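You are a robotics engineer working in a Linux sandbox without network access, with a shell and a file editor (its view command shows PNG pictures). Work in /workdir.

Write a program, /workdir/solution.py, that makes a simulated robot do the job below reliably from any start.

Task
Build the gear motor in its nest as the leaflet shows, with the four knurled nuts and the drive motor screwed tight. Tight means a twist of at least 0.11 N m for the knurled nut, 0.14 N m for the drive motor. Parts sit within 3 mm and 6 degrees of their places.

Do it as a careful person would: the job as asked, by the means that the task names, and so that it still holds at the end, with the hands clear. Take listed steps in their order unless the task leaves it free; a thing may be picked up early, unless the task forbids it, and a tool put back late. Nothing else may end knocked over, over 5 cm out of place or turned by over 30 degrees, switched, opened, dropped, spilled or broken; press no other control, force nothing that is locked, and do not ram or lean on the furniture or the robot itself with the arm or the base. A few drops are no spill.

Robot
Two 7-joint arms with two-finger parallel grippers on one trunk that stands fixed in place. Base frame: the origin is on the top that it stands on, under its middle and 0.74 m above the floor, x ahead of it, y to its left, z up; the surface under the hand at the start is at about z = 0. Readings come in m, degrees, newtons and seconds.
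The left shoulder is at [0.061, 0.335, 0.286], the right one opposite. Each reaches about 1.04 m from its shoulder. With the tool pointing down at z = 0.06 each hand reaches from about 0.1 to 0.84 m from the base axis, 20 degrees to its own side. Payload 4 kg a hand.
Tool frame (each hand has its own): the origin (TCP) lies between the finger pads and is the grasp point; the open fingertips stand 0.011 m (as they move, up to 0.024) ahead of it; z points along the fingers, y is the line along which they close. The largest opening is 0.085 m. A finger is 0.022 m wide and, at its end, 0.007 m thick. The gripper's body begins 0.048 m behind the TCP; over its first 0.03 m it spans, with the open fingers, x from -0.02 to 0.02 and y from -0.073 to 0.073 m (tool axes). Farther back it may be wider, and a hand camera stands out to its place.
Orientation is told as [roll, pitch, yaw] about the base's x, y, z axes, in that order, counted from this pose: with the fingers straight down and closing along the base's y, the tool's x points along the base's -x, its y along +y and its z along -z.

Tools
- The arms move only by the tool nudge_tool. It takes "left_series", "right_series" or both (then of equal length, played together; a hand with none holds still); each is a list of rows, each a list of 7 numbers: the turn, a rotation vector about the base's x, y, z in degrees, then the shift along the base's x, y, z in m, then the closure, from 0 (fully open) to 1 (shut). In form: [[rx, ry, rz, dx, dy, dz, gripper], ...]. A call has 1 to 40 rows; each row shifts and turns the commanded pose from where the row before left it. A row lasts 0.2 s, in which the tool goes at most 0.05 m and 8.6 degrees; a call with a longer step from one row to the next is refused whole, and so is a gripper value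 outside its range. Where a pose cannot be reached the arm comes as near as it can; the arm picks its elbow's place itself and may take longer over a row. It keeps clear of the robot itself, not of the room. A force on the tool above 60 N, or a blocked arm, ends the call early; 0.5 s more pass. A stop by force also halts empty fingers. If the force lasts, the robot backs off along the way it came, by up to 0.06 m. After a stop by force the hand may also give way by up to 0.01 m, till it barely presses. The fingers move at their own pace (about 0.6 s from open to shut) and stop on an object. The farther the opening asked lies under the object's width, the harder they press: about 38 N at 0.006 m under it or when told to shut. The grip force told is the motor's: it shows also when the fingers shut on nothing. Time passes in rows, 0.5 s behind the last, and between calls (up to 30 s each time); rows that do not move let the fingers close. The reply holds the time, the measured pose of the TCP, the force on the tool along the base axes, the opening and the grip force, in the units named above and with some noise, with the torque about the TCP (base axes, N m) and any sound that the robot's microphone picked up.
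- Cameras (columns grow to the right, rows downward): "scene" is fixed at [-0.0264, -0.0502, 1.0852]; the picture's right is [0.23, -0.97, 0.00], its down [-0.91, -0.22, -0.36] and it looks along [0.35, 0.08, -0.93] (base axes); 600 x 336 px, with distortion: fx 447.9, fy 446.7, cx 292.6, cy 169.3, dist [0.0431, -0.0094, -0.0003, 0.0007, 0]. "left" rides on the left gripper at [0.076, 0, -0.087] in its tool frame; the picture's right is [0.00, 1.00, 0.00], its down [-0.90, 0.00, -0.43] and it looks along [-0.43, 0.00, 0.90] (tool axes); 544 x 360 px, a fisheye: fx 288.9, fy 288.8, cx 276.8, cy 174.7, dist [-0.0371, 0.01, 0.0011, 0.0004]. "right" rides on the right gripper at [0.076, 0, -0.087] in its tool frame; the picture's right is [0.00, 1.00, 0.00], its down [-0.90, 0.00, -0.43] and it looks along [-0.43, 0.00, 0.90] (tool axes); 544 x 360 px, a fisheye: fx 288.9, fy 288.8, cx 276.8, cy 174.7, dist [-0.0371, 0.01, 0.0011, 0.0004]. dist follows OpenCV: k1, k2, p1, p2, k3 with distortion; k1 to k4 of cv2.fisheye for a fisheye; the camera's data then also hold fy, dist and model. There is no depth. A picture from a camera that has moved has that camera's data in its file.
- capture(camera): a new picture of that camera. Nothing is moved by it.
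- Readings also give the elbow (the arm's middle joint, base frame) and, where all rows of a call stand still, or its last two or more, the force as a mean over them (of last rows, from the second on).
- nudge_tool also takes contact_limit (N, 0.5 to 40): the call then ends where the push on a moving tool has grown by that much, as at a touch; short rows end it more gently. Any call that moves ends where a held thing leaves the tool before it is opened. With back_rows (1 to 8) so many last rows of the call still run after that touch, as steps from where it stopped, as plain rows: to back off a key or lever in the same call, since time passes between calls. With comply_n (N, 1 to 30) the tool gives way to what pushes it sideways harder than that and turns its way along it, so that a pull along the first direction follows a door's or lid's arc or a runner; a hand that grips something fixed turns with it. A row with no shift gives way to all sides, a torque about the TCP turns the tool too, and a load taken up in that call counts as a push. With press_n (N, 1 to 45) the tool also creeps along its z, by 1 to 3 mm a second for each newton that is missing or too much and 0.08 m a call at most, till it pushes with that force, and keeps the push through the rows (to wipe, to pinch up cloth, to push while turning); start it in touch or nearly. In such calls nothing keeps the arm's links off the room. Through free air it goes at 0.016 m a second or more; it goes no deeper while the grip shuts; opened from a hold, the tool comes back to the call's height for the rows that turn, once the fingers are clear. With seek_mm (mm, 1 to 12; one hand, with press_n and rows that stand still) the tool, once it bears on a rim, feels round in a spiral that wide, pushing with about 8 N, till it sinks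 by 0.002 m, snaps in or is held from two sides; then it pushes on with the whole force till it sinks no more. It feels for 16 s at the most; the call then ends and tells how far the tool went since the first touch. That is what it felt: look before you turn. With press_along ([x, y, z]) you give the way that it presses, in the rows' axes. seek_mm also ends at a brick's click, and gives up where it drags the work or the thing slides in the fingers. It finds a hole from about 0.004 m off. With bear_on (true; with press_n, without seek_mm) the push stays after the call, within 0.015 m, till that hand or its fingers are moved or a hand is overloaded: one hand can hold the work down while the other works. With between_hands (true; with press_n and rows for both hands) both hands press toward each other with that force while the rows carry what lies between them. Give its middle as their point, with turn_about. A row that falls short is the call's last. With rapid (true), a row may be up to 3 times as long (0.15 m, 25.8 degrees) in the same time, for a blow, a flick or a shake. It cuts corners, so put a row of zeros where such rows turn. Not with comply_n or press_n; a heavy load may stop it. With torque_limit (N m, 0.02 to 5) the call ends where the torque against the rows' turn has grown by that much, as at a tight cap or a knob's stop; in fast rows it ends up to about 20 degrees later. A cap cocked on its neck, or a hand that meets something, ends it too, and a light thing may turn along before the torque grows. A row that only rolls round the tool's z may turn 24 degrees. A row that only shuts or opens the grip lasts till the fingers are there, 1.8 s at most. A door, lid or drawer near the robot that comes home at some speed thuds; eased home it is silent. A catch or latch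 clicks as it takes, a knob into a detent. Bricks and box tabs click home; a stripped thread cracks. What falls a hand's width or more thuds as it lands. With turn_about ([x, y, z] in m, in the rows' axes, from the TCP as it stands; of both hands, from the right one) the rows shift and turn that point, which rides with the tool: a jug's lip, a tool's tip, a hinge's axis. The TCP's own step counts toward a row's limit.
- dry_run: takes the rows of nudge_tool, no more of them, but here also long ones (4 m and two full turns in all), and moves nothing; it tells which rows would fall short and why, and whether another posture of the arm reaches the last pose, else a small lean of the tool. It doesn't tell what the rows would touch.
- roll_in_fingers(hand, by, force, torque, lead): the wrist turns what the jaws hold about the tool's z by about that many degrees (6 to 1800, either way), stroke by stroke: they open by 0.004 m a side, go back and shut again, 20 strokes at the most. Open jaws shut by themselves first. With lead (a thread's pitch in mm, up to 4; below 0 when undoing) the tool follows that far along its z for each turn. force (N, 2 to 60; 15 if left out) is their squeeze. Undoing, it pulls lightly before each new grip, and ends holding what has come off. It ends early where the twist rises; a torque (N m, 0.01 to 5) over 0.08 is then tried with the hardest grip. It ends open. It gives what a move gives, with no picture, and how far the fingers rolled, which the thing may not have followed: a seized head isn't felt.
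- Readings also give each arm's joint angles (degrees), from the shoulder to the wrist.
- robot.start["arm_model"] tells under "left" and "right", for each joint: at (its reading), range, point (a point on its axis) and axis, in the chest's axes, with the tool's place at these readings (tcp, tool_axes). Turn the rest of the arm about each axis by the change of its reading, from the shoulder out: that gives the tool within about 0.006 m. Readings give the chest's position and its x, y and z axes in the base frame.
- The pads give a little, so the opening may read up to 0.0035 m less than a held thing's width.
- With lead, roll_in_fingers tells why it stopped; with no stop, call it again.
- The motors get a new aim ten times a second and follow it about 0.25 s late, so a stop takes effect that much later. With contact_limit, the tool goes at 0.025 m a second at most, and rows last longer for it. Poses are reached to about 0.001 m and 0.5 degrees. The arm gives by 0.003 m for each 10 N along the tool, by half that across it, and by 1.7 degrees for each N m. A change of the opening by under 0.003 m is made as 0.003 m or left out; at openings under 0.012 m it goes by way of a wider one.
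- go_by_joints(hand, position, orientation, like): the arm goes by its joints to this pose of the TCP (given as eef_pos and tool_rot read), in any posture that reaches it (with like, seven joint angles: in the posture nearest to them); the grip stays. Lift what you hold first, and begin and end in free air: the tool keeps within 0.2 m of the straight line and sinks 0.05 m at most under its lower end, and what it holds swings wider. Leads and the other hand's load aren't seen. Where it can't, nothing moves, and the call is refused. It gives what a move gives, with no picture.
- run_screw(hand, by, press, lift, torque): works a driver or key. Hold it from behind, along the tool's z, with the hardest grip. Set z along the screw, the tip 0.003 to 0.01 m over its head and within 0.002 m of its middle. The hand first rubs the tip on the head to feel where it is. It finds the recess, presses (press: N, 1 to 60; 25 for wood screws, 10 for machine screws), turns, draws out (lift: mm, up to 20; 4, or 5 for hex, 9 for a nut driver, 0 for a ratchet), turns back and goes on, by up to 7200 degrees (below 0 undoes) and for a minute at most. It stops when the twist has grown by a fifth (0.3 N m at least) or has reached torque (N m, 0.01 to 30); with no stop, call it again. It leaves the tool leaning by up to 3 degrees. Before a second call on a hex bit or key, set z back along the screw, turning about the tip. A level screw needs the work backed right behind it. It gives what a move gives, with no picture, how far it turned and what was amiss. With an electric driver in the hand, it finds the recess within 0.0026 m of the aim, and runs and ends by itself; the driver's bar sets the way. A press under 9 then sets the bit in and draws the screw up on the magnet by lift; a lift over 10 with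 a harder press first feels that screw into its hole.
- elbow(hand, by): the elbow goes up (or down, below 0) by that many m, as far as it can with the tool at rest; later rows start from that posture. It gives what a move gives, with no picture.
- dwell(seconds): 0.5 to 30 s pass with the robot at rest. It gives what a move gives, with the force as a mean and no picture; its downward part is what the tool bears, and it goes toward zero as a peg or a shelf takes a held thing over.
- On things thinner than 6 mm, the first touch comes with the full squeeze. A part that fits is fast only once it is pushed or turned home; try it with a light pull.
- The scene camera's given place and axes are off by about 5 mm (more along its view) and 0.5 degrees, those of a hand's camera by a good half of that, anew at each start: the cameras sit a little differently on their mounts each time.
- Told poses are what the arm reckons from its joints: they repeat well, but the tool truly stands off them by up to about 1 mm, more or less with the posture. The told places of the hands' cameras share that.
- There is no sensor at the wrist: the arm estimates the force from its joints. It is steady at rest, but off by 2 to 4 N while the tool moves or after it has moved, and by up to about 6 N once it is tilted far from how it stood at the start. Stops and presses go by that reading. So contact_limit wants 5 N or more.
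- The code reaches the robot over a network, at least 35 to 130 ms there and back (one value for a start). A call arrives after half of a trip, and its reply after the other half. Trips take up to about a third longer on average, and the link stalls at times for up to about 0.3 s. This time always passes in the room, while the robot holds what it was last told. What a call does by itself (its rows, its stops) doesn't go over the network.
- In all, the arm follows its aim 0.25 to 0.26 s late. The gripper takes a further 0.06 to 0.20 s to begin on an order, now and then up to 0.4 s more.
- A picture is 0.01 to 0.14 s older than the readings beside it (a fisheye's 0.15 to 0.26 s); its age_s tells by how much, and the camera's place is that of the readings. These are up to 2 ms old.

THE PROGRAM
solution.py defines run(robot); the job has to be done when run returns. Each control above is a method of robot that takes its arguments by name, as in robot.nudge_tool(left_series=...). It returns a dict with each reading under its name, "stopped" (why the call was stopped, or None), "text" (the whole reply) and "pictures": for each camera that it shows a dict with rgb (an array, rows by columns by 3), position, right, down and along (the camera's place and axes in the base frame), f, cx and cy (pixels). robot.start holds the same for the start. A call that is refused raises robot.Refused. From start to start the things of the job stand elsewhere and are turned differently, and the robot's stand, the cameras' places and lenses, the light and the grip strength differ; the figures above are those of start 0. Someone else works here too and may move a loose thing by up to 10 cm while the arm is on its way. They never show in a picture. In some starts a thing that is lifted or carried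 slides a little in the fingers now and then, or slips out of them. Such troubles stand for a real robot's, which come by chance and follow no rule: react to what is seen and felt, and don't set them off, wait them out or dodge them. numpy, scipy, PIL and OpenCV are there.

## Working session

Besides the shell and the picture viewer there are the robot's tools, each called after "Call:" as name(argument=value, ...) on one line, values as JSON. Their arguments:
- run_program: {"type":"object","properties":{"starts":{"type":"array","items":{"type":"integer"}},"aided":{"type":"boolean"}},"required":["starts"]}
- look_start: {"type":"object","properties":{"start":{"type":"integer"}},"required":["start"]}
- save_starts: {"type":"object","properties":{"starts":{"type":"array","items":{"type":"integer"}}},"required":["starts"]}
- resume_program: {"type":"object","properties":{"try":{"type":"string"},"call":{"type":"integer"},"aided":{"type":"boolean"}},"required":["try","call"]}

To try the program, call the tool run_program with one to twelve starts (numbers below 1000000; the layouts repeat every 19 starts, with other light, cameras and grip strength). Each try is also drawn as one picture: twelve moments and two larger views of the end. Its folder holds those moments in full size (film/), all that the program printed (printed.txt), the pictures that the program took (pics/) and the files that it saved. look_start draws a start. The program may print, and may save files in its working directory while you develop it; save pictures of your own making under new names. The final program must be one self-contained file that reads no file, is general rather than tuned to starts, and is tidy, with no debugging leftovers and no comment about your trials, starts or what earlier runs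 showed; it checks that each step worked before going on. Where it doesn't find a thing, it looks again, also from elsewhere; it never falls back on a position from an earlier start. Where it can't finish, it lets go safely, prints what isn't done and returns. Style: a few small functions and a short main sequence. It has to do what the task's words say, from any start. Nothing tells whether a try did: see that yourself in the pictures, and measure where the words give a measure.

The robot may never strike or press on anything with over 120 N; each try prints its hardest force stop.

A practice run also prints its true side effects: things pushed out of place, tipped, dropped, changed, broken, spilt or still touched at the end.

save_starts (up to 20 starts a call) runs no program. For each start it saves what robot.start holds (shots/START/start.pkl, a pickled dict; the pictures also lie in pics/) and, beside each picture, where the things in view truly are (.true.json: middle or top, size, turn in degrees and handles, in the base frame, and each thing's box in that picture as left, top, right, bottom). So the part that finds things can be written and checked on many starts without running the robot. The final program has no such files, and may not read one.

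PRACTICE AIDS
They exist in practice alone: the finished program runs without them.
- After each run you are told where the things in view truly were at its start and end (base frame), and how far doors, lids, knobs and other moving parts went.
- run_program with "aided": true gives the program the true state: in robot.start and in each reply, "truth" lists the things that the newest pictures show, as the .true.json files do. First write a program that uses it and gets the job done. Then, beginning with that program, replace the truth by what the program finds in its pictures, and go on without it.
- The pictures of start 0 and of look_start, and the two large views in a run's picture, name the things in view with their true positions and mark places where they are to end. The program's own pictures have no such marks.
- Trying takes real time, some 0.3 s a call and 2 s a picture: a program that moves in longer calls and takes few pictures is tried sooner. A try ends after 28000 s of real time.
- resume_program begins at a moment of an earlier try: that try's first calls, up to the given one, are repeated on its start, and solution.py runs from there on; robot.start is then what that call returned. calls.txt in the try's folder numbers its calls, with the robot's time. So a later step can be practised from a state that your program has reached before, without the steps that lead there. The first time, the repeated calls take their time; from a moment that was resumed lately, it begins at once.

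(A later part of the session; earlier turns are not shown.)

```bash
cd /workdir && cat p2.py
```

```text
# ---------------------------------------------------------------- the arms

UPPER_ARM, FOREARM, HAND, SHOULDER_HEIGHT = 420.8, 314.3, 310.0, 286.0
REACH = 718  # from the shoulder to the wrist
OPEN = 85
HIGH = 330
HAND_BALLS = np.array([(0, 0, 10, 25), (0, 50, 60, 25), (0, -50, 60, 25), (-78, 0, 92, 30),
                       *[(0, 0, z, 47) for z in (105, 150, 200, 255, HAND)]])


def tip_length(width):
    """How far the fingertips stand ahead of the grasp point."""
    return np.sqrt(57.5 ** 2 - (width / 2 - 5.7) ** 2) - 33.5


@lru_cache
def hand_points(opening):
    """Points on the undersides of the fingers, links, palm and camera."""
    y, z = opening / 2, -tip_length(opening)
    faces = [(-11, 11, y, y + 8, z), (-8, 8, y + 8, y + 13, z + 6), (-11, 11, y, y + 13, z + 20),
             (-20, 20, 0, y + 26, z + 38), (-20, 20, 0, 73, 48), (-38, 38, 0, 38, 77), (-100, -42, 0, 25, 72),
             (-47, 47, 0, 47, 150)]
    return np.array([(a, side * b, height) for x0, x1, y0, y1, height in faces for side in (1, -1)
                     for a in np.linspace(x0, x1, int((x1 - x0) / 5) + 2)
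                     for b in np.linspace(y0, y1, int((y1 - y0) / 5) + 2)])


def hand_balls(T):
    return np.c_[apply(T, HAND_BALLS[:, :3]), HAND_BALLS[:, 3]]


def rod(start, end, radius):
    return np.linspace((*start, radius), (*end, radius), int(norm(np.subtract(end, start)) / 30) + 2)


def gap(balls, others):
    return (cdist(balls[:, :3], others[:, :3]) - balls[:, 3:] - others[:, 3]).min()


STAND = np.vstack([rod((*COLUMNS[0], 0), (*COLUMNS[0], SHOULDER_HEIGHT), 48),
                   rod((*COLUMNS[1], 0), (*COLUMNS[1], SHOULDER_HEIGHT), 48),
                   rod((*COLUMNS[2], 0), (*COLUMNS[2], 40), 52), rod((*COLUMNS[2], 0), (*COLUMNS[2], 900), 30)])


class Arm:
    def __init__(self, robot, side, readings):
        self.robot, self.side, self.readings = robot, side, readings
        self.inward = -1 if side == 'left' else 1
        self.shoulder = np.array([*COLUMNS[int(side == 'right')], SHOULDER_HEIGHT])
        self.rest = self.posed(300, 5 * self.inward, 420)
        self.mount = CAMERA_MOUNT
        self.nest = None
        self.closure = 0.0

    @property
    def pose(self):
        roll, pitch, yaw = self.readings[self.side + '_tool_rot']
        return pose(1000 * np.array(self.readings[self.side + '_eef_pos']), yaw, pitch, roll)

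    @property
    def width(self):
        return 1000 * self.readings[self.side + '_width']

    def polar(self, T):
        """The wrist's radius and bearing from the shoulder, and the hand's height, twist and tilt."""
        wrist = apply(T, (0, 0, HAND)) - self.shoulder
        bearing = direction(wrist)
        return np.array([norm(wrist[:2]), bearing, T[2, 3], wrap(yaw_of(T) - bearing - 180), tilt_of(T)])

    def posed(self, radius, bearing, z, twist=0, tilt=0):
        T = pose((0, 0, z), bearing + 180 + twist, tilt)
        radius = min(radius, np.sqrt(REACH ** 2 - (z + HAND * T[2, 2] - SHOULDER_HEIGHT) ** 2))
        T[:2, 3] = self.shoulder[:2] + radius * heading(bearing) - HAND * T[:2, 2]
        return T

    def twist(self, T):
        return self.polar(T)[3]

    def above(self, point, twist):
        return pose(point, direction(point[:2] - self.shoulder[:2]) + 180 + twist)

    def links(self, T):
        """Balls that fill the upper arm, the forearm and the hand, with the elbow up."""
        wrist = apply(T, (0, 0, HAND))
        span = norm(wrist - self.shoulder)
        along = (wrist - self.shoulder) / span
        up = np.array([0, 0, 1]) - along[2] * along
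        ahead = (span ** 2 + UPPER_ARM ** 2 - FOREARM ** 2) / (2 * span)
        elbow = self.shoulder + ahead * along + np.sqrt(max(UPPER_ARM ** 2 - ahead ** 2, 0)) * up / norm(up)
        return rod(self.shoulder, elbow, 48), rod(elbow, wrist, 45), hand_balls(T)

    def margin(self, T, obstacles):
        """How far the arm stays from the ends of its reach, from itself and from these balls."""
        span = norm(apply(T, (0, 0, HAND)) - self.shoulder)
        if not 250 < span < REACH or abs(self.twist(T)) > 140:
            return -100
        upper, fore, hand = self.links(T)
        return min(span - 240, 725 - span, gap(hand, upper), gap(np.vstack([fore, hand]), obstacles))

    def call(self, control, **arguments):
        try:
            reply = getattr(self.robot, control)(**arguments)
        except self.robot.Refused as refusal:
            raise Trouble(refusal) from refusal
        self.readings.update(reply)
        return reply

    def rows(self, steps):
        return {self.side + '_series': [[*map(float, s[:3]), *map(float, s[3:] / 1000), self.closure]
                                        for s in np.array(steps)]}

    def play(self, steps, **options):
        """Run these steps; says whether they were stopped."""
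        return any(self.call('nudge_tool', **self.rows(steps[i:i + 40]), **options)['stopped']
                   for i in range(0, len(steps), 40))

    def reaches(self, goals):
        goals = goals[::-1 - len(goals) // 20][::-1]
        steps = [difference(b, a) for a, b in zip([self.pose, *goals], goals)]
        return 'fall short' not in self.robot.dry_run(**self.rows(steps))['text']

    def go(self, *goals):
        steps = []
        for a, b in zip([self.pose, *goals], goals):
            d = difference(b, a)
            n = int(max(norm(d[:3]) / 8.4, norm(d[3:]) / 45)) + 1
            steps += [d / n] * n
        stopped = self.play(steps)
        miss = difference(goals[-1], self.pose)
        if stopped or norm(miss[:3]) > 4 or norm(miss[3:]) > 10:
            raise Trouble(f'the {self.side} hand did not get where it was sent')

    def rise(self, z):
        start = self.polar(self.pose)
        if start[2] < z - 3:
            self.go(*self.leg(start, np.r_[start[:2], z, start[3:]]))

    def settle(self, goal, within=0.25):
        """Bring the hand finely to a pose; each correction rides on a small hop that frees the joints."""
        for _ in range(10):
            d = difference(goal, self.pose)
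            turned = abs(d[:3]).max() > 0.32
            if norm(d[3:5]) < within and abs(d[5]) < 0.6 and not turned:
                return
            if norm(d[:3]) > 6 or norm(d[3:]) > 12:
                raise Trouble(f'the {self.side} hand is held up')
            hop = np.array([0, 0, 1.2 * turned, 0, 0, 2.5])
            d[:3] *= turned
            self.play([d * (0.9 if norm(d[3:]) > 1.2 else 0.5) + hop, -hop])

    def lower(self, z, force=6, step=2.5):
        """Go straight down to height z or till something is in the way; gives the height that is left."""
        left = self.pose[2, 3] - z
        for _ in range(6):
            n = int(abs(left) / step) + 1
            stopped = self.play([(0, 0, 0, 0, 0, -left / n)] * n, contact_limit=force)
            before, left = left, self.pose[2, 3] - z
            if not stopped or left < 0.5 or before - left < 0.5:
                break
        return left

    def open_to(self, width):
        closure = float(np.clip(1 - width / OPEN, 0, 1))
        if closure != self.closure:
            self.closure = closure
            self.play([np.zeros(6)])

    def leg(self, start, end, lag=1):
        """Poses between two sets of polar coordinates; with a lag over 1 the hand twists late."""
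        change = end - start
        n = int(max(abs(change) / (35, 3.5, 35, 7.5, 5))) + 1
        return [self.posed(*(start + change * (s, s, s, s ** lag, s))) for s in np.linspace(0, 1, n + 1)[1:]]

    def route(self, goal, z, margin):
        """Poses that swing the hand round the shoulder at height z, twisting where there is most room."""
        start, end = self.polar(self.pose), self.polar(goal)
        up, over = (np.r_[p[:2], max(p[2], z), p[3:]] for p in (start, end))
        swing = max((self.leg(up, over, lag) for lag in (1, 0.3, 3)),
                    key=lambda leg: min(20, *(margin(self, T) for T in leg)))
        return [*self.leg(start, up), *swing, *self.leg(over, end)[:-1], goal]

    def unwind(self, T):
        """Go by the joints to a pose, in the plain posture with the elbow up."""
        self.call('go_by_joints', hand=self.side, position=(T[:3, 3] / 1000).tolist(),
                  orientation=[0, 0, float(yaw_of(T))], like=[float(self.inward * self.polar(T)[1]), 20, 0, 100, 0, 60, 0])

    def look(self):
        self.call('dwell', seconds=0.5)
        return View(self.robot.capture(camera=self.side)['pictures'][self.side], self)


# ---------------------------------------------------------------- ways to hold a part

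# held: the part's pose in the hand; width: what the fingers span; direct: fit to go into the nest so.
Grip = namedtuple('Grip', 'arm part held width direct')

# Tilt of the hand and shift along its x. Only the first holds a part as it has to go in.
LEANS = [(0, 0), (0, 5), (0, -5), (0, 7), (0, -7), (15, -4), (-15, 4), (25, -4), (-25, 4), (35, -4), (-35, 4)]
RACK_LEANS = {'carrier': [(0, 0)], 'screw': [(0, 0), (12, 0), (-12, 0), (22, 0), (-22, 0)]}
TILTS = (-37, 56)  # near the bench, with the camera under and over the hand


def in_rack(part, T):
    return upright(T) and T[2, 3] > part.length + 15


def lowest_tips(tilt):
    """The least height of the fingertips' middle at which their corners clear the bench."""
    return 1.5 + 11 * abs(np.sin(np.radians(tilt)))


def next_rest(part, held):
    """The most upright way in which a part that is held so can be laid on the bench."""
    return next((rest for rest in part.rests if TILTS[0] < tilt_of(pose(tilt=rest) @ inv(held)) < TILTS[1]), None)


def standing_holds(part, T):
    """Ways to take an upright part: the hand's pose, the part's pose in it, the width, direct."""
    sides = [(yaw, part.width, -part.bite) for yaw in range(0, 360, 90 if part.square else 30 if part.tall > 5 else 15)]
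    studs = [(yaw, 66, part.tall - 14) for yaw in range(45, 360, 90) if part is FLANGE]
    for yaw, width, tips in sides + studs:
        for tilt, shift in RACK_LEANS[part.kind] if in_rack(part, T) else LEANS:
            z = max(tips, lowest_tips(tilt) - part.length)
            hand = T @ pose(yaw=yaw) @ pose((shift, 0, z), 0, tilt) @ pose((0, 0, tip_length(width)))
            direct = width == part.width and (tilt == shift == 0 or in_rack(part, T))
            if direct or part is not FLANGE or width != part.width:
                yield hand, inv(hand) @ T @ pose(yaw=0 if part.square or part.kind == 'carrier' else yaw), width, direct


def lying_holds(part, T):
    """Ways to take a fallen part, with the fingers closing along the line about which it has to be turned up."""
    waist = apply(T, part.waist)
    for spin in range(0, 360 if T[2, 2] < -0.99 else 1, 90 if part.square else 30):
        for yaw, tilt in [(yaw, tilt) for yaw in (0, 180) for tilt in (-35, -20, 0, 20, 35, 45, 55)]:
            z = max(waist[2] - 4, lowest_tips(tilt))
            aside = np.clip((z - waist[2] + 2) / np.tan(np.radians(tilt or 90)), -7, 7) if z > waist[2] - 2 else 0
            hand = (pose(waist * (1, 1, 0), yaw_of(T) + spin + yaw) @ pose((-aside, 0, z), 0, tilt)
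                    @ pose((0, 0, tip_length(part.width))))
            held = inv(hand) @ T @ pose(yaw=-spin)
            yield hand, held, part.width, part is MOTOR and TILTS[0] < tilt_of(inv(held)) < TILTS[1]


def stud_room(hand, width, nest):
    """How far the fingers stay from the studs that stand beside them."""
    studs = abs(apply(inv(pose(hand[:3, 3], yaw_of(hand))) @ nest, np.c_[STUDS, np.zeros(4)])[:, :2])
    studs = studs[norm(studs, axis=1) > 6]
    return min(norm(np.maximum(studs - (x, width / 2 + y), 0), axis=1).min() for x, y in ((11, 11), (8, 16))) - 2


# ---------------------------------------------------------------- the job

# Wrist radius, inward bearing and tilt of the views of the bench. After the first two, a view is only
# taken where the earlier ones show the mat under the hand.
SURVEY = [(200, 15, 25), (220, 15, 0), (240, -30, 0), (420, -10, 0), (320, -5, 25), (420, 25, 0), (350, 30, 25),
          (420, 55, 0), (240, 65, 0)]
FAR_SURVEY = [(560, 35, 25), (600, 20, 12), (560, 8, 25)]
OVERLOOK = pose((40, 0, 140))
PECKS = [np.zeros(2), *[r * heading(a + 30 * i) for i, r in enumerate((0.8, 1.5, 2.2)) for a in (0, 180, 60, 240, 120, 300)]]
TRIES = 5


class Job:
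    def __init__(self, robot):
        readings = dict(robot.start)
        self.arms = [Arm(robot, side, readings) for side in ('left', 'right')]
        self.steps = list(LEAFLET)
        self.busy = None       # the arm that is not at rest
        self.grip = None       # what it holds
        self.bench = None
        self.bare = None       # where the mat was bare at first
        self.nest = None
        self.slot = None       # where in the rack a part was last taken
        self.body = pose()     # the flange with its studs, relative to the nest
        self.spin = 0          # how far the carrier on top is turned from the leaflet's way

    def wanted(self):
        return [part for part, _ in self.steps]

    # ---- moving about

    def margin(self, arm, T):
        other = self.arms[arm is self.arms[0]]
        margin = arm.margin(T, np.vstack([STAND, *other.links(other.rest)]))
        return min(margin, self.bench.edge_room(hand_balls(T))) if self.bench else margin

    def use(self, arm):
        if self.busy not in (None, arm):
            self.travel(self.busy, self.busy.rest)
        self.busy = arm

    def route(self, arm, goal):
        """A way to the goal on which the hand and its load pass over everything."""
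        if not self.bench:
            return arm.route(goal, 310, self.margin)
        points = hand_points(round(arm.width))[::3]
        if self.grip:
            points = np.vstack([points, apply(self.grip.held, self.grip.part.rims[:, :3])])
        points = np.array([apply(raised(T, -T[2, 3]), points) for T in arm.route(goal, 0, self.margin)])
        return arm.route(goal, min(max(self.bench.lift(points), 100 - points[..., 2].min()), HIGH), self.margin)

    def travel(self, arm, goal):
        self.use(arm)
        arm.go(*self.route(arm, goal))

    def look_from(self, arm, T):
        """A picture from this pose, or from as near above it as there is room."""
        arm.open_to(OPEN)
        self.travel(arm, raised(T, np.clip(self.bench.lift(apply(T, hand_points(OPEN))), 0, 80)) if self.bench else T)
        return arm.look()

    def go_to_rest(self, arm):
        """Rise, and take the resting pose in the plain posture, whatever posture the arm has got into."""
        with suppress(Trouble):
            arm.rise(HIGH + 20)
        try:
            arm.unwind(arm.rest)
        except Trouble:
            with suppress(Trouble):
                arm.go(*arm.route(arm.rest, HIGH, self.margin))
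                arm.unwind(arm.rest)
        if self.busy is arm and norm(difference(arm.rest, arm.pose)) < 20:
            self.busy = None

    # ---- getting to know the bench
< truncated lines 327-446 >
...  with suppress(Trouble):
                return self.sight(*self.plan(part, T, place), T)
        for spot in self.bench.strays(part, self.wanted(), self.bare)[:4]:
            with suppress(Trouble):
                return self.examine(part, spot)
        raise Trouble('it was not found')

    # ---- taking it and putting it down

    def grips(self, part, T, blocked):
        """The ways to take the part at T, the best first."""
        room, found = self.bench.room(part, T), []
        for hand, held, width, direct in (standing_holds if upright(T) else lying_holds)(part, T):
            points, tilt = hand_points(width + 8), abs(tilt_of(hand))
            spaces = [room(apply(hand, points[which])) for which in (points[:, 2] < 0, points[:, 2] >= 0)]
            merit = sum(1.5 * min(space, 6) + 0.2 * space - 6 * (space <= 0) for space in spaces) - 0.05 * tilt
            merit -= 8 * sum(norm(difference(hand, other) / (12, 12, 12, 2, 2, 2)) < 2 for other in blocked)
            if upright(T):
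                merit += 5 * (direct and tilt < 1)
            elif direct:
                merit += 15 - 0.08 * abs(tilt_of(inv(held)))
            else:
                rest = next_rest(part, held)
                merit -= 0.2 * rest + 0.07 * abs(tilt_of(pose(tilt=rest) @ inv(held)))
            for arm in self.arms:
                margin = min(self.margin(arm, G) for G in (hand, hand @ OVERLOOK if upright(T) else raised(hand, 60)))
                if margin > 10:
                    cost = 0.25 * max(40 - margin, 0) + 0.004 * abs(arm.twist(hand)) + 0.3 * (arm is not self.busy)
                    found.append((merit - cost, Grip(arm, part, held, width, direct), hand))
        return [way[1:] for way in sorted(found, key=lambda way: -way[0])]

    def plan(self, part, T, place, blocked=()):
        ways = (way for way in self.grips(part, T, blocked) if not way[0].direct or self.seating(way[0], place) is not None)
        for grip, hand in islice(ways, 16):
            self.use(grip.arm)
            first = hand @ OVERLOOK if upright(T) else raised(hand, 60)
            if grip.arm.reaches([*self.route(grip.arm, first), raised(hand, 50), hand]):
                return grip, hand
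        raise Trouble('no hand reaches it')

    def grasp(self, grip, hand):
        """Come down round the part from above and close on it; says whether the way was free."""
        arm, over = grip.arm, grip.part.bite + 3
        arm.open_to(grip.width + 8)
        arm.go(raised(hand, arm.pose[2, 3] - hand[2, 3]))
        for height, force, step in ((over, 10, 5), (0, 8, 3)):
            if arm.lower(hand[2, 3] + height, force, step) > 1.5:
                arm.rise(arm.pose[2, 3] + 50)
                return False
            arm.settle(raised(hand, height), 0.4)
        x, _, z = (inv(arm.pose) @ hand)[:3, 3]
        arm.open_to(grip.width - 7)
        self.grip = grip._replace(held=pose((x, 0, z)) @ grip.held)
        self.check_grip()
        return True

    def pick(self, part, T, place):
        blocked = []
        for _ in range(7):
            grip, hand = self.plan(part, T, place, blocked)
            if upright(T):
                planned, T = T, self.sight(grip, hand, T)
                if norm((T - planned)[:2, 3]) > 6 or abs(wrap(yaw_of(T) - yaw_of(planned))) > 7:
                    continue
                hand = T @ inv(planned) @ hand
            else:
                self.travel(grip.arm, raised(hand, 60))
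            if self.grasp(grip, raised(hand, grip.arm.nest[2, 3] - NEST.length)):
                break
            blocked.append(hand)
        else:
            raise Trouble('the fingers do not get at it')
        self.bench.take(part, T)
        if in_rack(part, T):
            self.slot = T
            grip.arm.go(*[raised(grip.arm.pose, z) for z in range(5, 65, 5)])

    def holding(self):
        if self.grip and not -3.5 < self.grip.arm.width - self.grip.width < 2:
            self.grip = None
        return self.grip is not None

    def check_grip(self):
        if not self.holding():
            raise Trouble('it is not in the fingers')

    def sits_true(self):
        """Whether the part is seen as the fingers took it; if it has only slid down, allow for that."""
        self.check_grip()
        arm, part, held = self.grip[:3]
        view = arm.look()
        x, y = abs(moved(part.outline, held)[:, :2]).T
        outline, expected = part.outline[(y < 0.4 * part.width) | (x > 16)], view.hand @ held
        seen, _ = sharpest([view], [outline], expected, upward(-8, 3))
        seen, quality = fit([view], [outline], seen, (0.2, 0.2, 1, 1, 0))
        slide = expected[2, 3] - seen[2, 3]
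        if slide > 1.4 and quality > 0.4:
            self.grip = self.grip._replace(held=inv(view.hand) @ raised(expected, -slide))
        return quality > 0.3 or part is MOTOR

    def let_go(self):
        arm = self.grip.arm
        arm.open_to(self.grip.width + 6)
        self.grip = None
        arm.play([(0, 0, 0, 0, 0, 20)] * 3)

    def landings(self):
        """Poses in which the held part may be left: as upright as can be on a free place, or else in its slot."""
        arm, part, held = self.grip[:3]
        rest = next_rest(part, held)
        if rest is None:
            yield [self.slot @ pose(yaw=yaw) for yaw in range(0, 360, 15)]
            return
        for place in self.bench.free_places(self.nest[:2, 3]):
            if min(norm(place - a.shoulder[:2]) for a in self.arms) > 300 and norm(place) > 200:
                poses = [part.resting(place, yaw, rest) for yaw in range(0, 360, 15)]
                yield [T for T in poses if self.bench.lift(apply(T @ inv(held), hand_points(OPEN))) < 20]

    def set_down(self):
        """Leave the held part where a hand can take it well; gives its pose there."""
        arm, part, held = self.grip[:3]

        def ease(T):
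            hand = T @ inv(held)
            onward = [self.margin(other, G) for G, then, *_ in lying_holds(part, T) for other in self.arms
                      if (next_rest(part, then) or 0) < abs(tilt_of(T)) - 1] if not upright(T) else []
            return min(self.margin(arm, hand), max(onward, default=60), 60) - 0.1 * abs(arm.twist(hand))
        ways = (T for poses in self.landings() for T in sorted(poses, key=ease)[::-1][:3] if ease(T) > 10)
        for T in islice(ways, 12):
            hand = T @ inv(held)
            above = raised(hand, 50 if in_rack(part, T) else 25)
            if arm.reaches([*self.route(arm, above), hand]):
                break
        else:
            raise Trouble('there is no free place for it')
        self.travel(arm, above)
        self.check_grip()
        arm.settle(above, 0.6)
        arm.lower(hand[2, 3] - 6, 5, 2)
        self.let_go()
        self.bench.put(part, T)
        if abs(tilt_of(hand)) > 5:
            self.go_to_rest(arm)
        return T if upright(T) else self.examine(part, apply(T, part.waist)[:2])

    # ---- putting it in

    def seat(self, arm, part, place):
        frame = pose(self.body[:3, 3], self.spin) if part.kind == 'planet' else self.body
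        return arm.nest @ frame @ pose((*place, part.seat), 180 * (part.kind == 'carrier'))

    def seating(self, grip, place):
        """The hand's pose with the part home, turned so that the fingers pass between the studs."""
        arm, part = grip.arm, grip.part
        seat, studs = self.seat(arm, part, place), arm.nest @ self.body
        hands = [seat @ pose(yaw=yaw) @ inv(grip.held)
                 for yaw in range(0, 360, {'planet': 5, 'carrier': 120}.get(part.kind, 90))]
        ways = [((8 if part is MOTOR else min(stud_room(hand, part.width, studs), 8)) - 0.005 * abs(arm.twist(hand)), hand)
                for hand in hands if self.margin(arm, hand) > 5]
        room, hand = max(ways, key=lambda way: way[0], default=(0, None))
        return hand if room > 2 else None

    def insert(self, place):
        """Lower the part to its seat, trying a little to each side where it bears on a rim."""
        arm, part = self.grip[:2]
        over = STUD_TOP + 12 + part.length - part.seat
        hand = self.seating(self.grip, place)
        if hand is None:
            return False
        self.travel(arm, raised(hand, over))
        held = self.grip.held
        if not self.sits_true():
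            return False
        hand = hand @ held @ inv(self.grip.held)
        arm.settle(raised(hand, over), 0.6)
        height = max(arm.lower(hand[2, 3] + part.entry + 2, 8, 5), 0) + part.entry + 2
        for offset in PECKS:
            arm.settle(pose((*offset, height)) @ hand)
            arm.lower(hand[2, 3] + part.proud - (part.kind != 'planet'), 7)
            if part is BUSH and arm.pose[2, 3] - hand[2, 3] > part.guided:
                arm.play([np.zeros(6)] * 3, press_n=14, seek_mm=1.5)
            self.check_grip()
            height = arm.pose[2, 3] - hand[2, 3] + 2.5
            if height - 2.5 < part.guided:
                return True
            arm.play([(0, 0, 0, 0, 0, 2.5)])
        arm.rise(hand[2, 3] + over)
        return False

    def seen_home(self, arm, part, place):
        """Whether the part is seen in its place; where exactly it is tells where the next ones go."""
        seat = self.seat(arm, part, place)
        twists = (-70, 70) if part.kind == 'planet' or part.hole > 20 else (-120, -40, 40, 120)
        views = [self.look_from(arm, arm.above((*seat[:2, 3], seat[2, 3] + 60), twist))
                 for twist in twists[::1 if arm.twist(arm.pose) < 0 else -1]]
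        outlines = [part.outline] * len(views)
        seen, _ = sharpest(views, outlines, seat, sideways(4 if part.kind == 'planet' else 0, 0.5))
        seen, quality = fit(views, outlines, seen, (1, 1, 1, 2 * part.square, 0))
        if part.kind == 'carrier':
            self.spin = wrap(pin_yaw(views, seat) - yaw_of(seat), 120) + yaw_of(self.body)
        if quality < 0.5 or abs(seen[2, 3] - seat[2, 3]) > 3:
            return False
        seen = inv(arm.nest) @ seen
        if part.kind == 'planet':
            self.spin = (self.spin + wrap(direction(seen[:2, 3] - self.body[:2, 3]) - direction(place))) / 2.5
        elif part in (FLANGE, BUSH, PLATE):
            self.body = pose((*seen[:2, 3], 0), yaw_of(seen))
        return True

    def felt_height(self, arm, part, place):
        """How far above home the fingertips find the part; the bush is pressed home on the way."""
        opening = part.width - 7 if part.width > 30 else 0
        top = raised(self.seat(arm, part, place), part.tall * (part is MOTOR))
        return self.touch(arm, pose(top[:3, 3], yaw_of(arm.nest @ self.body)), opening, (20, 32, 45, 45) * (part is BUSH))

    def take_again(self, grip, place, height):
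        """Close the upright hand on a part that stands in the nest, so high above home."""
        arm, part = grip.arm, grip.part
        grip = grip._replace(held=pose((0, 0, part.bite - tip_length(part.width)), yaw_of(grip.held)))
        hand = self.seating(grip, place)
        if hand is not None:
            arm.open_to(part.width + 8)
            self.travel(arm, raised(hand, max(height + part.bite + 8, STUD_TOP + 20 - part.seat)))
            arm.settle(raised(hand, arm.pose[2, 3] - hand[2, 3]), 0.5)
        if hand is None or not self.grasp(grip, raised(hand, height)):
            raise Trouble('the fingers do not get at it in the nest')

    def leave(self, place):
        """Let go of the part, and feel and see that it is home; if it stands too high, take it out again."""
        grip = self.grip
        arm, part = grip.arm, grip.part
        self.let_go()
        if part.kind == 'planet' and self.seen_home(arm, part, place):
            return True
        height = self.felt_height(arm, part, place)
        if height > 1.5:
            self.take_again(grip, place, height)
            arm.go(*[raised(arm.pose, z) for z in range(5, 75, 5)])
            return False
        if height < -2 or not self.seen_home(arm, part, place) and part.kind == 'planet':
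            raise Trouble('it is not in its place')
        return True

    def screw(self, place):
        """Turn the part in till it is tight and feel that it has come down; if not, undo it again."""
        grip = self.grip
        arm, part = grip.arm, grip.part
        if not upright(arm.pose):
            self.let_go()
            self.take_again(grip, place, part.proud)
        turned, tight = 0, False
        while not tight and turned < 360 * (part.proud / part.pitch + 3):
            reply = arm.call('roll_in_fingers', hand=arm.side, by=720, lead=part.pitch, torque=part.torque)
            turned += max(reply['fingers rolled'], 90)
            tight = 'torque' in (reply['stopped'] or '')
        self.let_go()
        self.go_to_rest(arm)
        height = self.felt_height(arm, part, place)
        if tight and abs(height) < 1:
            return True
        self.take_again(grip, place, height)
        for _ in range(5):
            arm.call('roll_in_fingers', hand=arm.side, by=-720, lead=-part.pitch, torque=2 * part.torque)
            if arm.width < part.width + 2:
                self.go_to_rest(arm)
                return False
        self.let_go()
        raise Failure(f'the {part.name} is stuck')

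    def fetch(self, part, T, place):
        """Get the part into a grip that is fit for the nest, putting it down and taking it anew as need be."""
        for _ in range(5):
            if self.holding():
                T = self.set_down()
            self.pick(part, self.search(part, place) if T is None else T, place)
            if self.grip.direct:
                return
        raise Trouble('it could not be taken the right way')

    def add(self, part, place):
        """Do one step of the leaflet."""
        T = next(iter(self.bench.find(part)), None)
        for _ in range(TRIES):
            try:
                self.fetch(part, T, place)
                if self.insert(place) and (self.screw if part.pitch else self.leave)(place):
                    return
            except Trouble as trouble:
                print(f'{part.name}: {trouble}; trying again')
                self.stand_back()
            T = None
        raise Failure(f'the {part.name} could not be put in')

    def stand_back(self):
        if self.busy:
            self.go_to_rest(self.busy)

    def finish(self):
        """Put down what is still held and take the hands clear."""
        with suppress(Trouble):
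            if self.holding():
                self.set_down()
        if self.holding():
            self.grip.arm.lower(0)
            self.let_go()
        self.stand_back()


def run(robot):
    job = Job(robot)
    try:
        job.prepare()
        while job.steps:
            job.add(*job.steps[0])
            print('in place:', job.steps.pop(0)[0].name)
    except Failure as reason:
        print(f'Stopped: {reason}. Not done:', ', '.join(part.name for part in job.wanted()))
    job.finish()
```

```bash
cd /workdir && sed -n 322,450p p2.py; cat devtail.py; cat build.sh
```

```text
                arm.unwind(arm.rest)
        if self.busy is arm and norm(difference(arm.rest, arm.pose)) < 20:
            self.busy = None

    # ---- getting to know the bench

    def survey(self):
        self.bench, views = None, []
        for arm in self.arms:
            self.go_to_rest(arm)
        for arm in self.arms:
            for i, (radius, bearing, tilt) in enumerate(SURVEY + FAR_SURVEY):
                T = arm.posed(radius, bearing * arm.inward, 310, 0, tilt)
                if i < 2 or Bench(views).edge_room(hand_balls(T)) > (25 if i < len(SURVEY) else 100):
                    views.append(self.look_from(arm, T))
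            rests = [arm.posed(300, bearing * arm.inward, 420) for bearing in (-25, -15, -5)]
            arm.rest = next((T for T in rests if Bench(views).edge_room(hand_balls(T)) > 25), arm.rest)
        self.map(views)

    def map(self, views):
        self.bench = Bench(views)
        if self.nest is not None:
            self.bench.reserve(self.nest)
            for part, T in self.bench.stock(self.wanted()):
                self.bench.put(part, T)

    def prepare(self):
        """Find the nest, and let each hand learn from it how its camera sits."""
        for _ in range(3):
            with suppress(Trouble):
                self.survey()
                nest = self.rough_nest()
                for arm in self.arms[::-1]:
                    self.calibrate(arm, nest)
                self.nest = self.arms[0].nest
                self.map(self.bench.views)
                self.bare = self.bench.mat
                return
        raise Failure('the nest was not found')

    def rough_nest(self):
        """The nest's pose from the map; its x points the way that has the rack on the right."""
        white = from_above(self.bench.views, 45, 'white')[0]
        poses = [T @ pose(yaw=yaw) for T in self.bench.find(NEST) for yaw in range(0, 360, 90)]
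        if not poses:
            raise Trouble('the nest is not in view')

        def whiteness(T, offsets):
            return white[cells(apply(T, [(RACK[0] + x, RACK[1] + y, 0) for x in offsets for y in range(-80, 81, 5)]))].mean()
        return max(poses, key=lambda T: whiteness(T, (-8, 0, 8)) - whiteness(T, (-30, 30)))

    def calibrate(self, arm, nest):
        views = [self.look_from(arm, arm.above((*nest[:2, 3], z), twist) @ pose((ahead, 0, 0)))
                 for twist, z, ahead in ((0, 180, 0), (-45, 95, 0), (-90, 180, 70), (-130, 95, 0),
                                         (45, 95, 0), (90, 180, 70), (130, 95, 0), (130, 180, 0))]
        arm.nest = raised(nest, self.touch(arm, nest, 20))
        for outline, reaches, turn in ((NEST_HOLE, (12, 8, 4), 0), (NEST.outline, (4, 2, 1.5, 1.5), 3)):
            mount, guess = arm.mount, arm.nest

            def place(x):
                arm.mount = pose(x[:3]) @ mount @ pose((0, 0, 0), *x[3:6])
                arm.nest = guess @ pose((x[6], x[7], 0), x[8])
                return arm.nest
            x, quality = solve(views, [outline] * len(views), place, (3, 3, 3, 0.4, 0.4, 0.4, 5, 5, turn), reaches)
            place(x)
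        if quality < 0.5:
            arm.mount = CAMERA_MOUNT
            raise Trouble('what stands there does not look like the nest')

    def touch(self, arm, T, opening, forces=()):
        """How far above T the fingertips meet a surface; one a little too high is pressed with these forces in turn."""
        hand = min((T @ pose((0, 0, tip_length(opening)), yaw) for yaw in range(0, 360, 90)), key=lambda G: abs(arm.twist(G)))
        arm.open_to(opening)
        self.travel(arm, raised(hand, 60))
        arm.settle(raised(hand, 60), 0.4)
        arm.lower(hand[2, 3] + 14, 10, 5)
        arm.lower(hand[2, 3] - 5, 5, 2)
        for force in forces:
            if 0.8 < arm.pose[2, 3] - hand[2, 3] < 9:
                arm.play([np.zeros(6)] * 8, press_n=force)
        height = arm.pose[2, 3] - tip_length(arm.width) - T[2, 3]
        arm.play([(0, 0, 0, 0, 0, 20)] * 4)
        return height

    # ---- finding a part

    def sight(self, grip, hand, T):
        """The exact pose of an upright part near T, seen from far and from near."""
        arm, part = grip.arm, grip.part
        far = self.look_from(arm, hand @ OVERLOOK)
        score, colour = likeness([far], part, T[2, 3])
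        score *= distances(T[:2, 3]) < 18
        if score.max() < 0.2:
            raise Trouble('it is not where it was seen')
        seen = best_place(part, T[2, 3], score, colour)
        seen = pose(seen[:3, 3], yaw_of(T) + part.square * wrap(yaw_of(seen) - yaw_of(T), 90))
        seen, _ = sharpest([far], [part.outline], seen, sideways(min(0.4 * part.width, 15), 1))
        seen, _ = fit([far], [part.outline], seen, (3, 3, 0, 3 * part.square, 0))
        hover = seen @ inv(T) @ hand
        near = self.look_from(arm, raised(hover, T[2, 3] + max(45, part.tall + 24) - hover[2, 3]))
        seen, quality = fit([far, near], [part.outline] * 2, seen, (3, 3, 2, 3 * part.square, 0))
        if quality < 0.6 or abs(seen[2, 3] - T[2, 3]) > 4:
            raise Trouble('what lies there does not look like it')
        yaw = yaw_of(T) + wrap(pin_yaw([far, near], seen) - yaw_of(T), 120) if part.kind == 'carrier' else yaw_of(seen)
        return pose((*seen[:2, 3], T[2, 3]), yaw)

    def examine(self, part, place):
        """Look at a place from three sides, and make out how the part lies there."""
        poses = [pose((*place, 15), yaw, tilt) @ pose((0, 0, 80)) for yaw in range(0, 360, 20) for tilt in (0, 15, -15, 30, -30)]
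        arm, poses = max(((arm, [T for T in poses if self.margin(arm, T) > 25]) for arm in self.arms),
                         key=lambda way: len(way[1]))
        if len(poses) < 3:
            raise Trouble('no hand reaches it')
        poses.sort(key=arm.twist)
        views = [self.look_from(arm, poses[int(share * len(poses))]) for share in (0.1, 0.5, 0.9)]
        T, quality = make_out(views, part, place)
        if quality < 0.35:
            raise Trouble('what lies there does not look like it')
        return T

    def search(self, part, place):
        """Look over the bench afresh, and closely at whatever may be the part."""
        self.survey()
        for T in self.bench.find(part, 2):
            with suppress(Trouble):
                return self.sight(*self.plan(part, T, place), T)
        for spot in self.bench.strays(part, self.wanted(), self.bare)[:4]:
            with suppress(Trouble):
                return self.examine(part, spot)


# ======== development logging
import pickle, time, traceback
np.set_printoptions(suppress=True, precision=2, linewidth=220)
LOG = dict(views=[], fits=[], maps=[], truth=[])
CTX = dict(job=None, stack=[], t0=time.time())
def _t(): return '%5.0f' % CTX['job'].arms[0].readings['t']
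_out = open('log.txt', 'w'); _print = print
def print(*a): _print(*a, file=_out, flush=True); CTX['last'] = a
def say(*a): _print(_t(), *a, file=_out, flush=True)
def show(T): return f'{T[:3,3]} y{yaw_of(T):.1f}' + (f' t{tilt_of(T):.1f}' if abs(tilt_of(T)) > 0.6 else '')
def hook(cls, name, after=None, before=None):
    f = getattr(cls, name)
    def g(self, *a, **k):
        CTX['stack'].append(name)
        try:
            if before: before(self, *a, **k)
            r = f(self, *a, **k)
            if after: after(self, r, *a, **k)
            return r
        except Trouble as e:
            if not getattr(e, 'told', 0): say('   TROUBLE', CTX['stack'][1:], str(e)[:200]); e.told = 1
            raise
        finally: CTX['stack'].pop()
    setattr(cls, name, g)
def _look(arm, v):
    v.i = len(LOG['views']); j = CTX['job']
    LOG['views'].append(dict(hand=v.hand, mount=arm.mount, side=arm.side, t=arm.readings['t'], tag=[s for s in CTX['stack'] if s not in ('look', 'look_from')][-1], step=CTX.get('step'),
        cam=dict(f=v.focal[0], fy=v.focal[1], cx=v.centre[0], cy=v.centre[1], dist=v.distortion[::-1][1:]), held=j.grip and j.grip.held, truth=arm.readings.get('truth')))
hook(Arm, 'look', _look)
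def _true(job, r):
    g = job.grip; c = (g.arm.pose @ g.held)[:3, 3]
    for t in g.arm.readings.get('truth') or []:
        if t['name'] == g.part.name and norm(np.array(t['centre'][:2]) * 1000 - c[:2]) < 25:
            say('   TRUE held', (inv(g.arm.pose) @ [*(np.array(t['centre']) * 1000), 1])[:3] - g.held[:3, 3], 'top %.1f' % (t['foot_top_z'][1] * 1000 - c[2] - g.part.tall), 'tilt', t['tilt'])
hook(Job, 'sits_true', _true)
_fit = fit
def fit(views, outlines, guess, spread):
    T, q = _fit(views, outlines, guess, spread)
    tag = CTX['stack'][-1]
    if tag == 'examine': return T, q
    LOG['fits'].append(dict(tag=tag, views=[v.i for v in views], outline=outlines[0], guess=guess, T=T, q=q, step=CTX.get('step')))
    if tag == 'sits_true': say(f'   held v{views[-1].i} q{q:.2f}', (inv(views[0].hand) @ T)[:3, 3] - CTX['job'].grip.held[:3, 3])
    else: say(f'   fit {tag} v{views[-1].i} q{q:.2f} d', show(inv(guess) @ T), 'z%.1f' % T[2, 3])
    return T, q
_make_out = make_out
def make_out(views, part, place):
    t = time.process_time(); T, q = _make_out(views, part, place)
    LOG['fits'].append(dict(tag='make_out', views=[v.i for v in views], outline=part.contour(apply(inv(T), views[1].camera[:3, 3])), guess=place, T=T, q=q, step=CTX.get('step')))
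    say(f'   make_out v{views[-1].i} q{q:.2f}', place, show(T), 'cpu %.0f' % (time.process_time() - t))
    for t in views[0].arm.readings.get('truth') or []:
        if norm(np.array(t['centre'][:2]) * 1000 - place) < 40: say('   TRUE', t['name'], np.array(t['centre']) * 1000, t['tilt'])
    return T, q
_pin_yaw = pin_yaw
def pin_yaw(views, T):
    a = _pin_yaw(views, T); say('   pins', a, [float(_pin_yaw([v], T)) for v in views]); return a
def _init(job, r, robot): CTX['job'] = job
hook(Job, '__init__', _init)
def _add(job, part, place):
    if len(LEAFLET) - len(job.steps) >= STOP_AFTER: raise Failure('DEV END')
    CTX['step'] = part.name; say('==', part.name, 'real %.0f' % (time.time() - CTX['t0']))
hook(Job, 'add', None, _add)
hook(Job, 'map', lambda job, r, views: LOG['maps'].append(dict(views=[v.i for v in views], heights=job.bench.heights.astype(np.uint16), mounts=[a.mount for a in job.arms], nests=[a.nest for a in job.arms])))
hook(Job, 'survey', lambda job, r: say('survey', len(job.bench.views)))
hook(Job, 'calibrate', lambda job, r, arm, nest: say('calib', arm.side, show(arm.nest), (arm.mount - CAMERA_MOUNT)[:3, 3]))
_solve = solve
def solve(views, outlines, place, spread, reaches):
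    x, q = _solve(views, outlines, place, spread, reaches)
    if len(spread) == 9: say('   solve', x, 'q%.2f' % q)
    return x, q
def _plan(job, r, part, T, place, blocked=()):
    g, h = r; say('  plan', show(T), g.arm.side, 'tw%.0f t%.0f' % (g.arm.twist(h), tilt_of(h)), 'direct' if g.direct else 'RESTAGE', 'room', job.bench.room(part, T)(apply(h, hand_points(g.width + 8))), 'm%.0f' % job.margin(g.arm, h), 'BLOCKED %d' % len(blocked) if blocked else '')
hook(Job, 'plan', _plan)
hook(Arm, 'reaches', lambda arm, r, goals: r or say('   dry run short', show(goals[-1])))
hook(Job, 'grasp', lambda job, r, *a: say('  picked w%.1f' % job.grip.arm.width, 'f', job.grip.arm.readings[job.grip.arm.side + '_finger_force'], show(job.grip.held)) if r else say('  GRASP BLOCKED'))
def _lower(arm, r, z, force=6, step=2.5):
    if CTX['stack'][-2] in ('insert', 'set_down') and step < 5 or r > 1.5 and CTX['stack'][-2] != 'touch': say('   lower', CTX['stack'][-2], 'left %.2f' % r, np.array(arm.readings[arm.side + '_ft_force']), arm.pose[:2, 3] - CTX['xy'])
hook(Arm, 'lower', _lower, lambda arm, *a, **k: CTX.update(xy=arm.pose[:2, 3]))
hook(Job, 'set_down', lambda job, r: say('  set down', show(r)))
hook(Job, 'touch', lambda job, r, *a: say('   touch %.2f' % r))
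hook(Job, 'seen_home', lambda job, r, *a: say('   seen', r, 'body', show(job.body), 'spin %.1f' % job.spin))
hook(Job, 'insert', lambda job, r, *a: r or say('   INSERT FAILED'))
hook(Bench, 'strays', lambda b, r, *a: say('   strays', np.array(r)))
def _call(arm, r, control, **k):
    if control == 'roll_in_fingers': say('   roll', r['fingers rolled'], r['stopped'], show(inv(arm.nest) @ arm.pose), 'w%.1f' % arm.width, 'real %.0f' % (time.time() - CTX['t0']))
    elif r.get('stopped') and 'contact_limit' not in k: say('   STOP', CTX['stack'], r['stopped'][:160])
    elif 'press_n' in k: say('   press', k['press_n'], k.get('seek_mm'), show(inv(arm.nest) @ arm.pose), np.array(r[arm.side + '_ft_force']), [l[:200] for l in r['text'].split('\n') if 'first touch' in l])
    if 'out of reach' in r['text']: say('   SHORT', CTX['stack'][-4:], [l[:200] for l in r['text'].split('\n') if 'out of reach' in l])
    for l in r['text'].split('\n'):
        if any(w in l for w in ('heard', 'sound', 'microphone')): say('   SOUND', l[:120])
hook(Arm, 'call', _call)
for _n in ('sight', 'examine', 'search', 'pick', 'leave', 'screw', 'take_again', 'go_to_rest', 'finish', 'prepare'): hook(Job, _n)
for _n in ('go', 'settle'): hook(Arm, _n)
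_run = run
def run(robot):
    try: _run(robot)
    except Exception: _print(traceback.format_exc(), file=_out, flush=True); raise
    finally:
        pickle.dump(LOG, open('log.pkl', 'wb')); say('end real %.0f' % (time.time() - CTX['t0'])); _print(*[str(x)[:90] for x in CTX.get('last', ())])
#!/bin/sh
cat p1.py p2.py > solution.py
if [ "$1" != final ]; then cat devtail.py >> solution.py; echo "STOP_AFTER = ${1:-99}" >> solution.py; fi
python -m py_compile solution.py && python -m pyflakes solution.py 2>/dev/null | head
```

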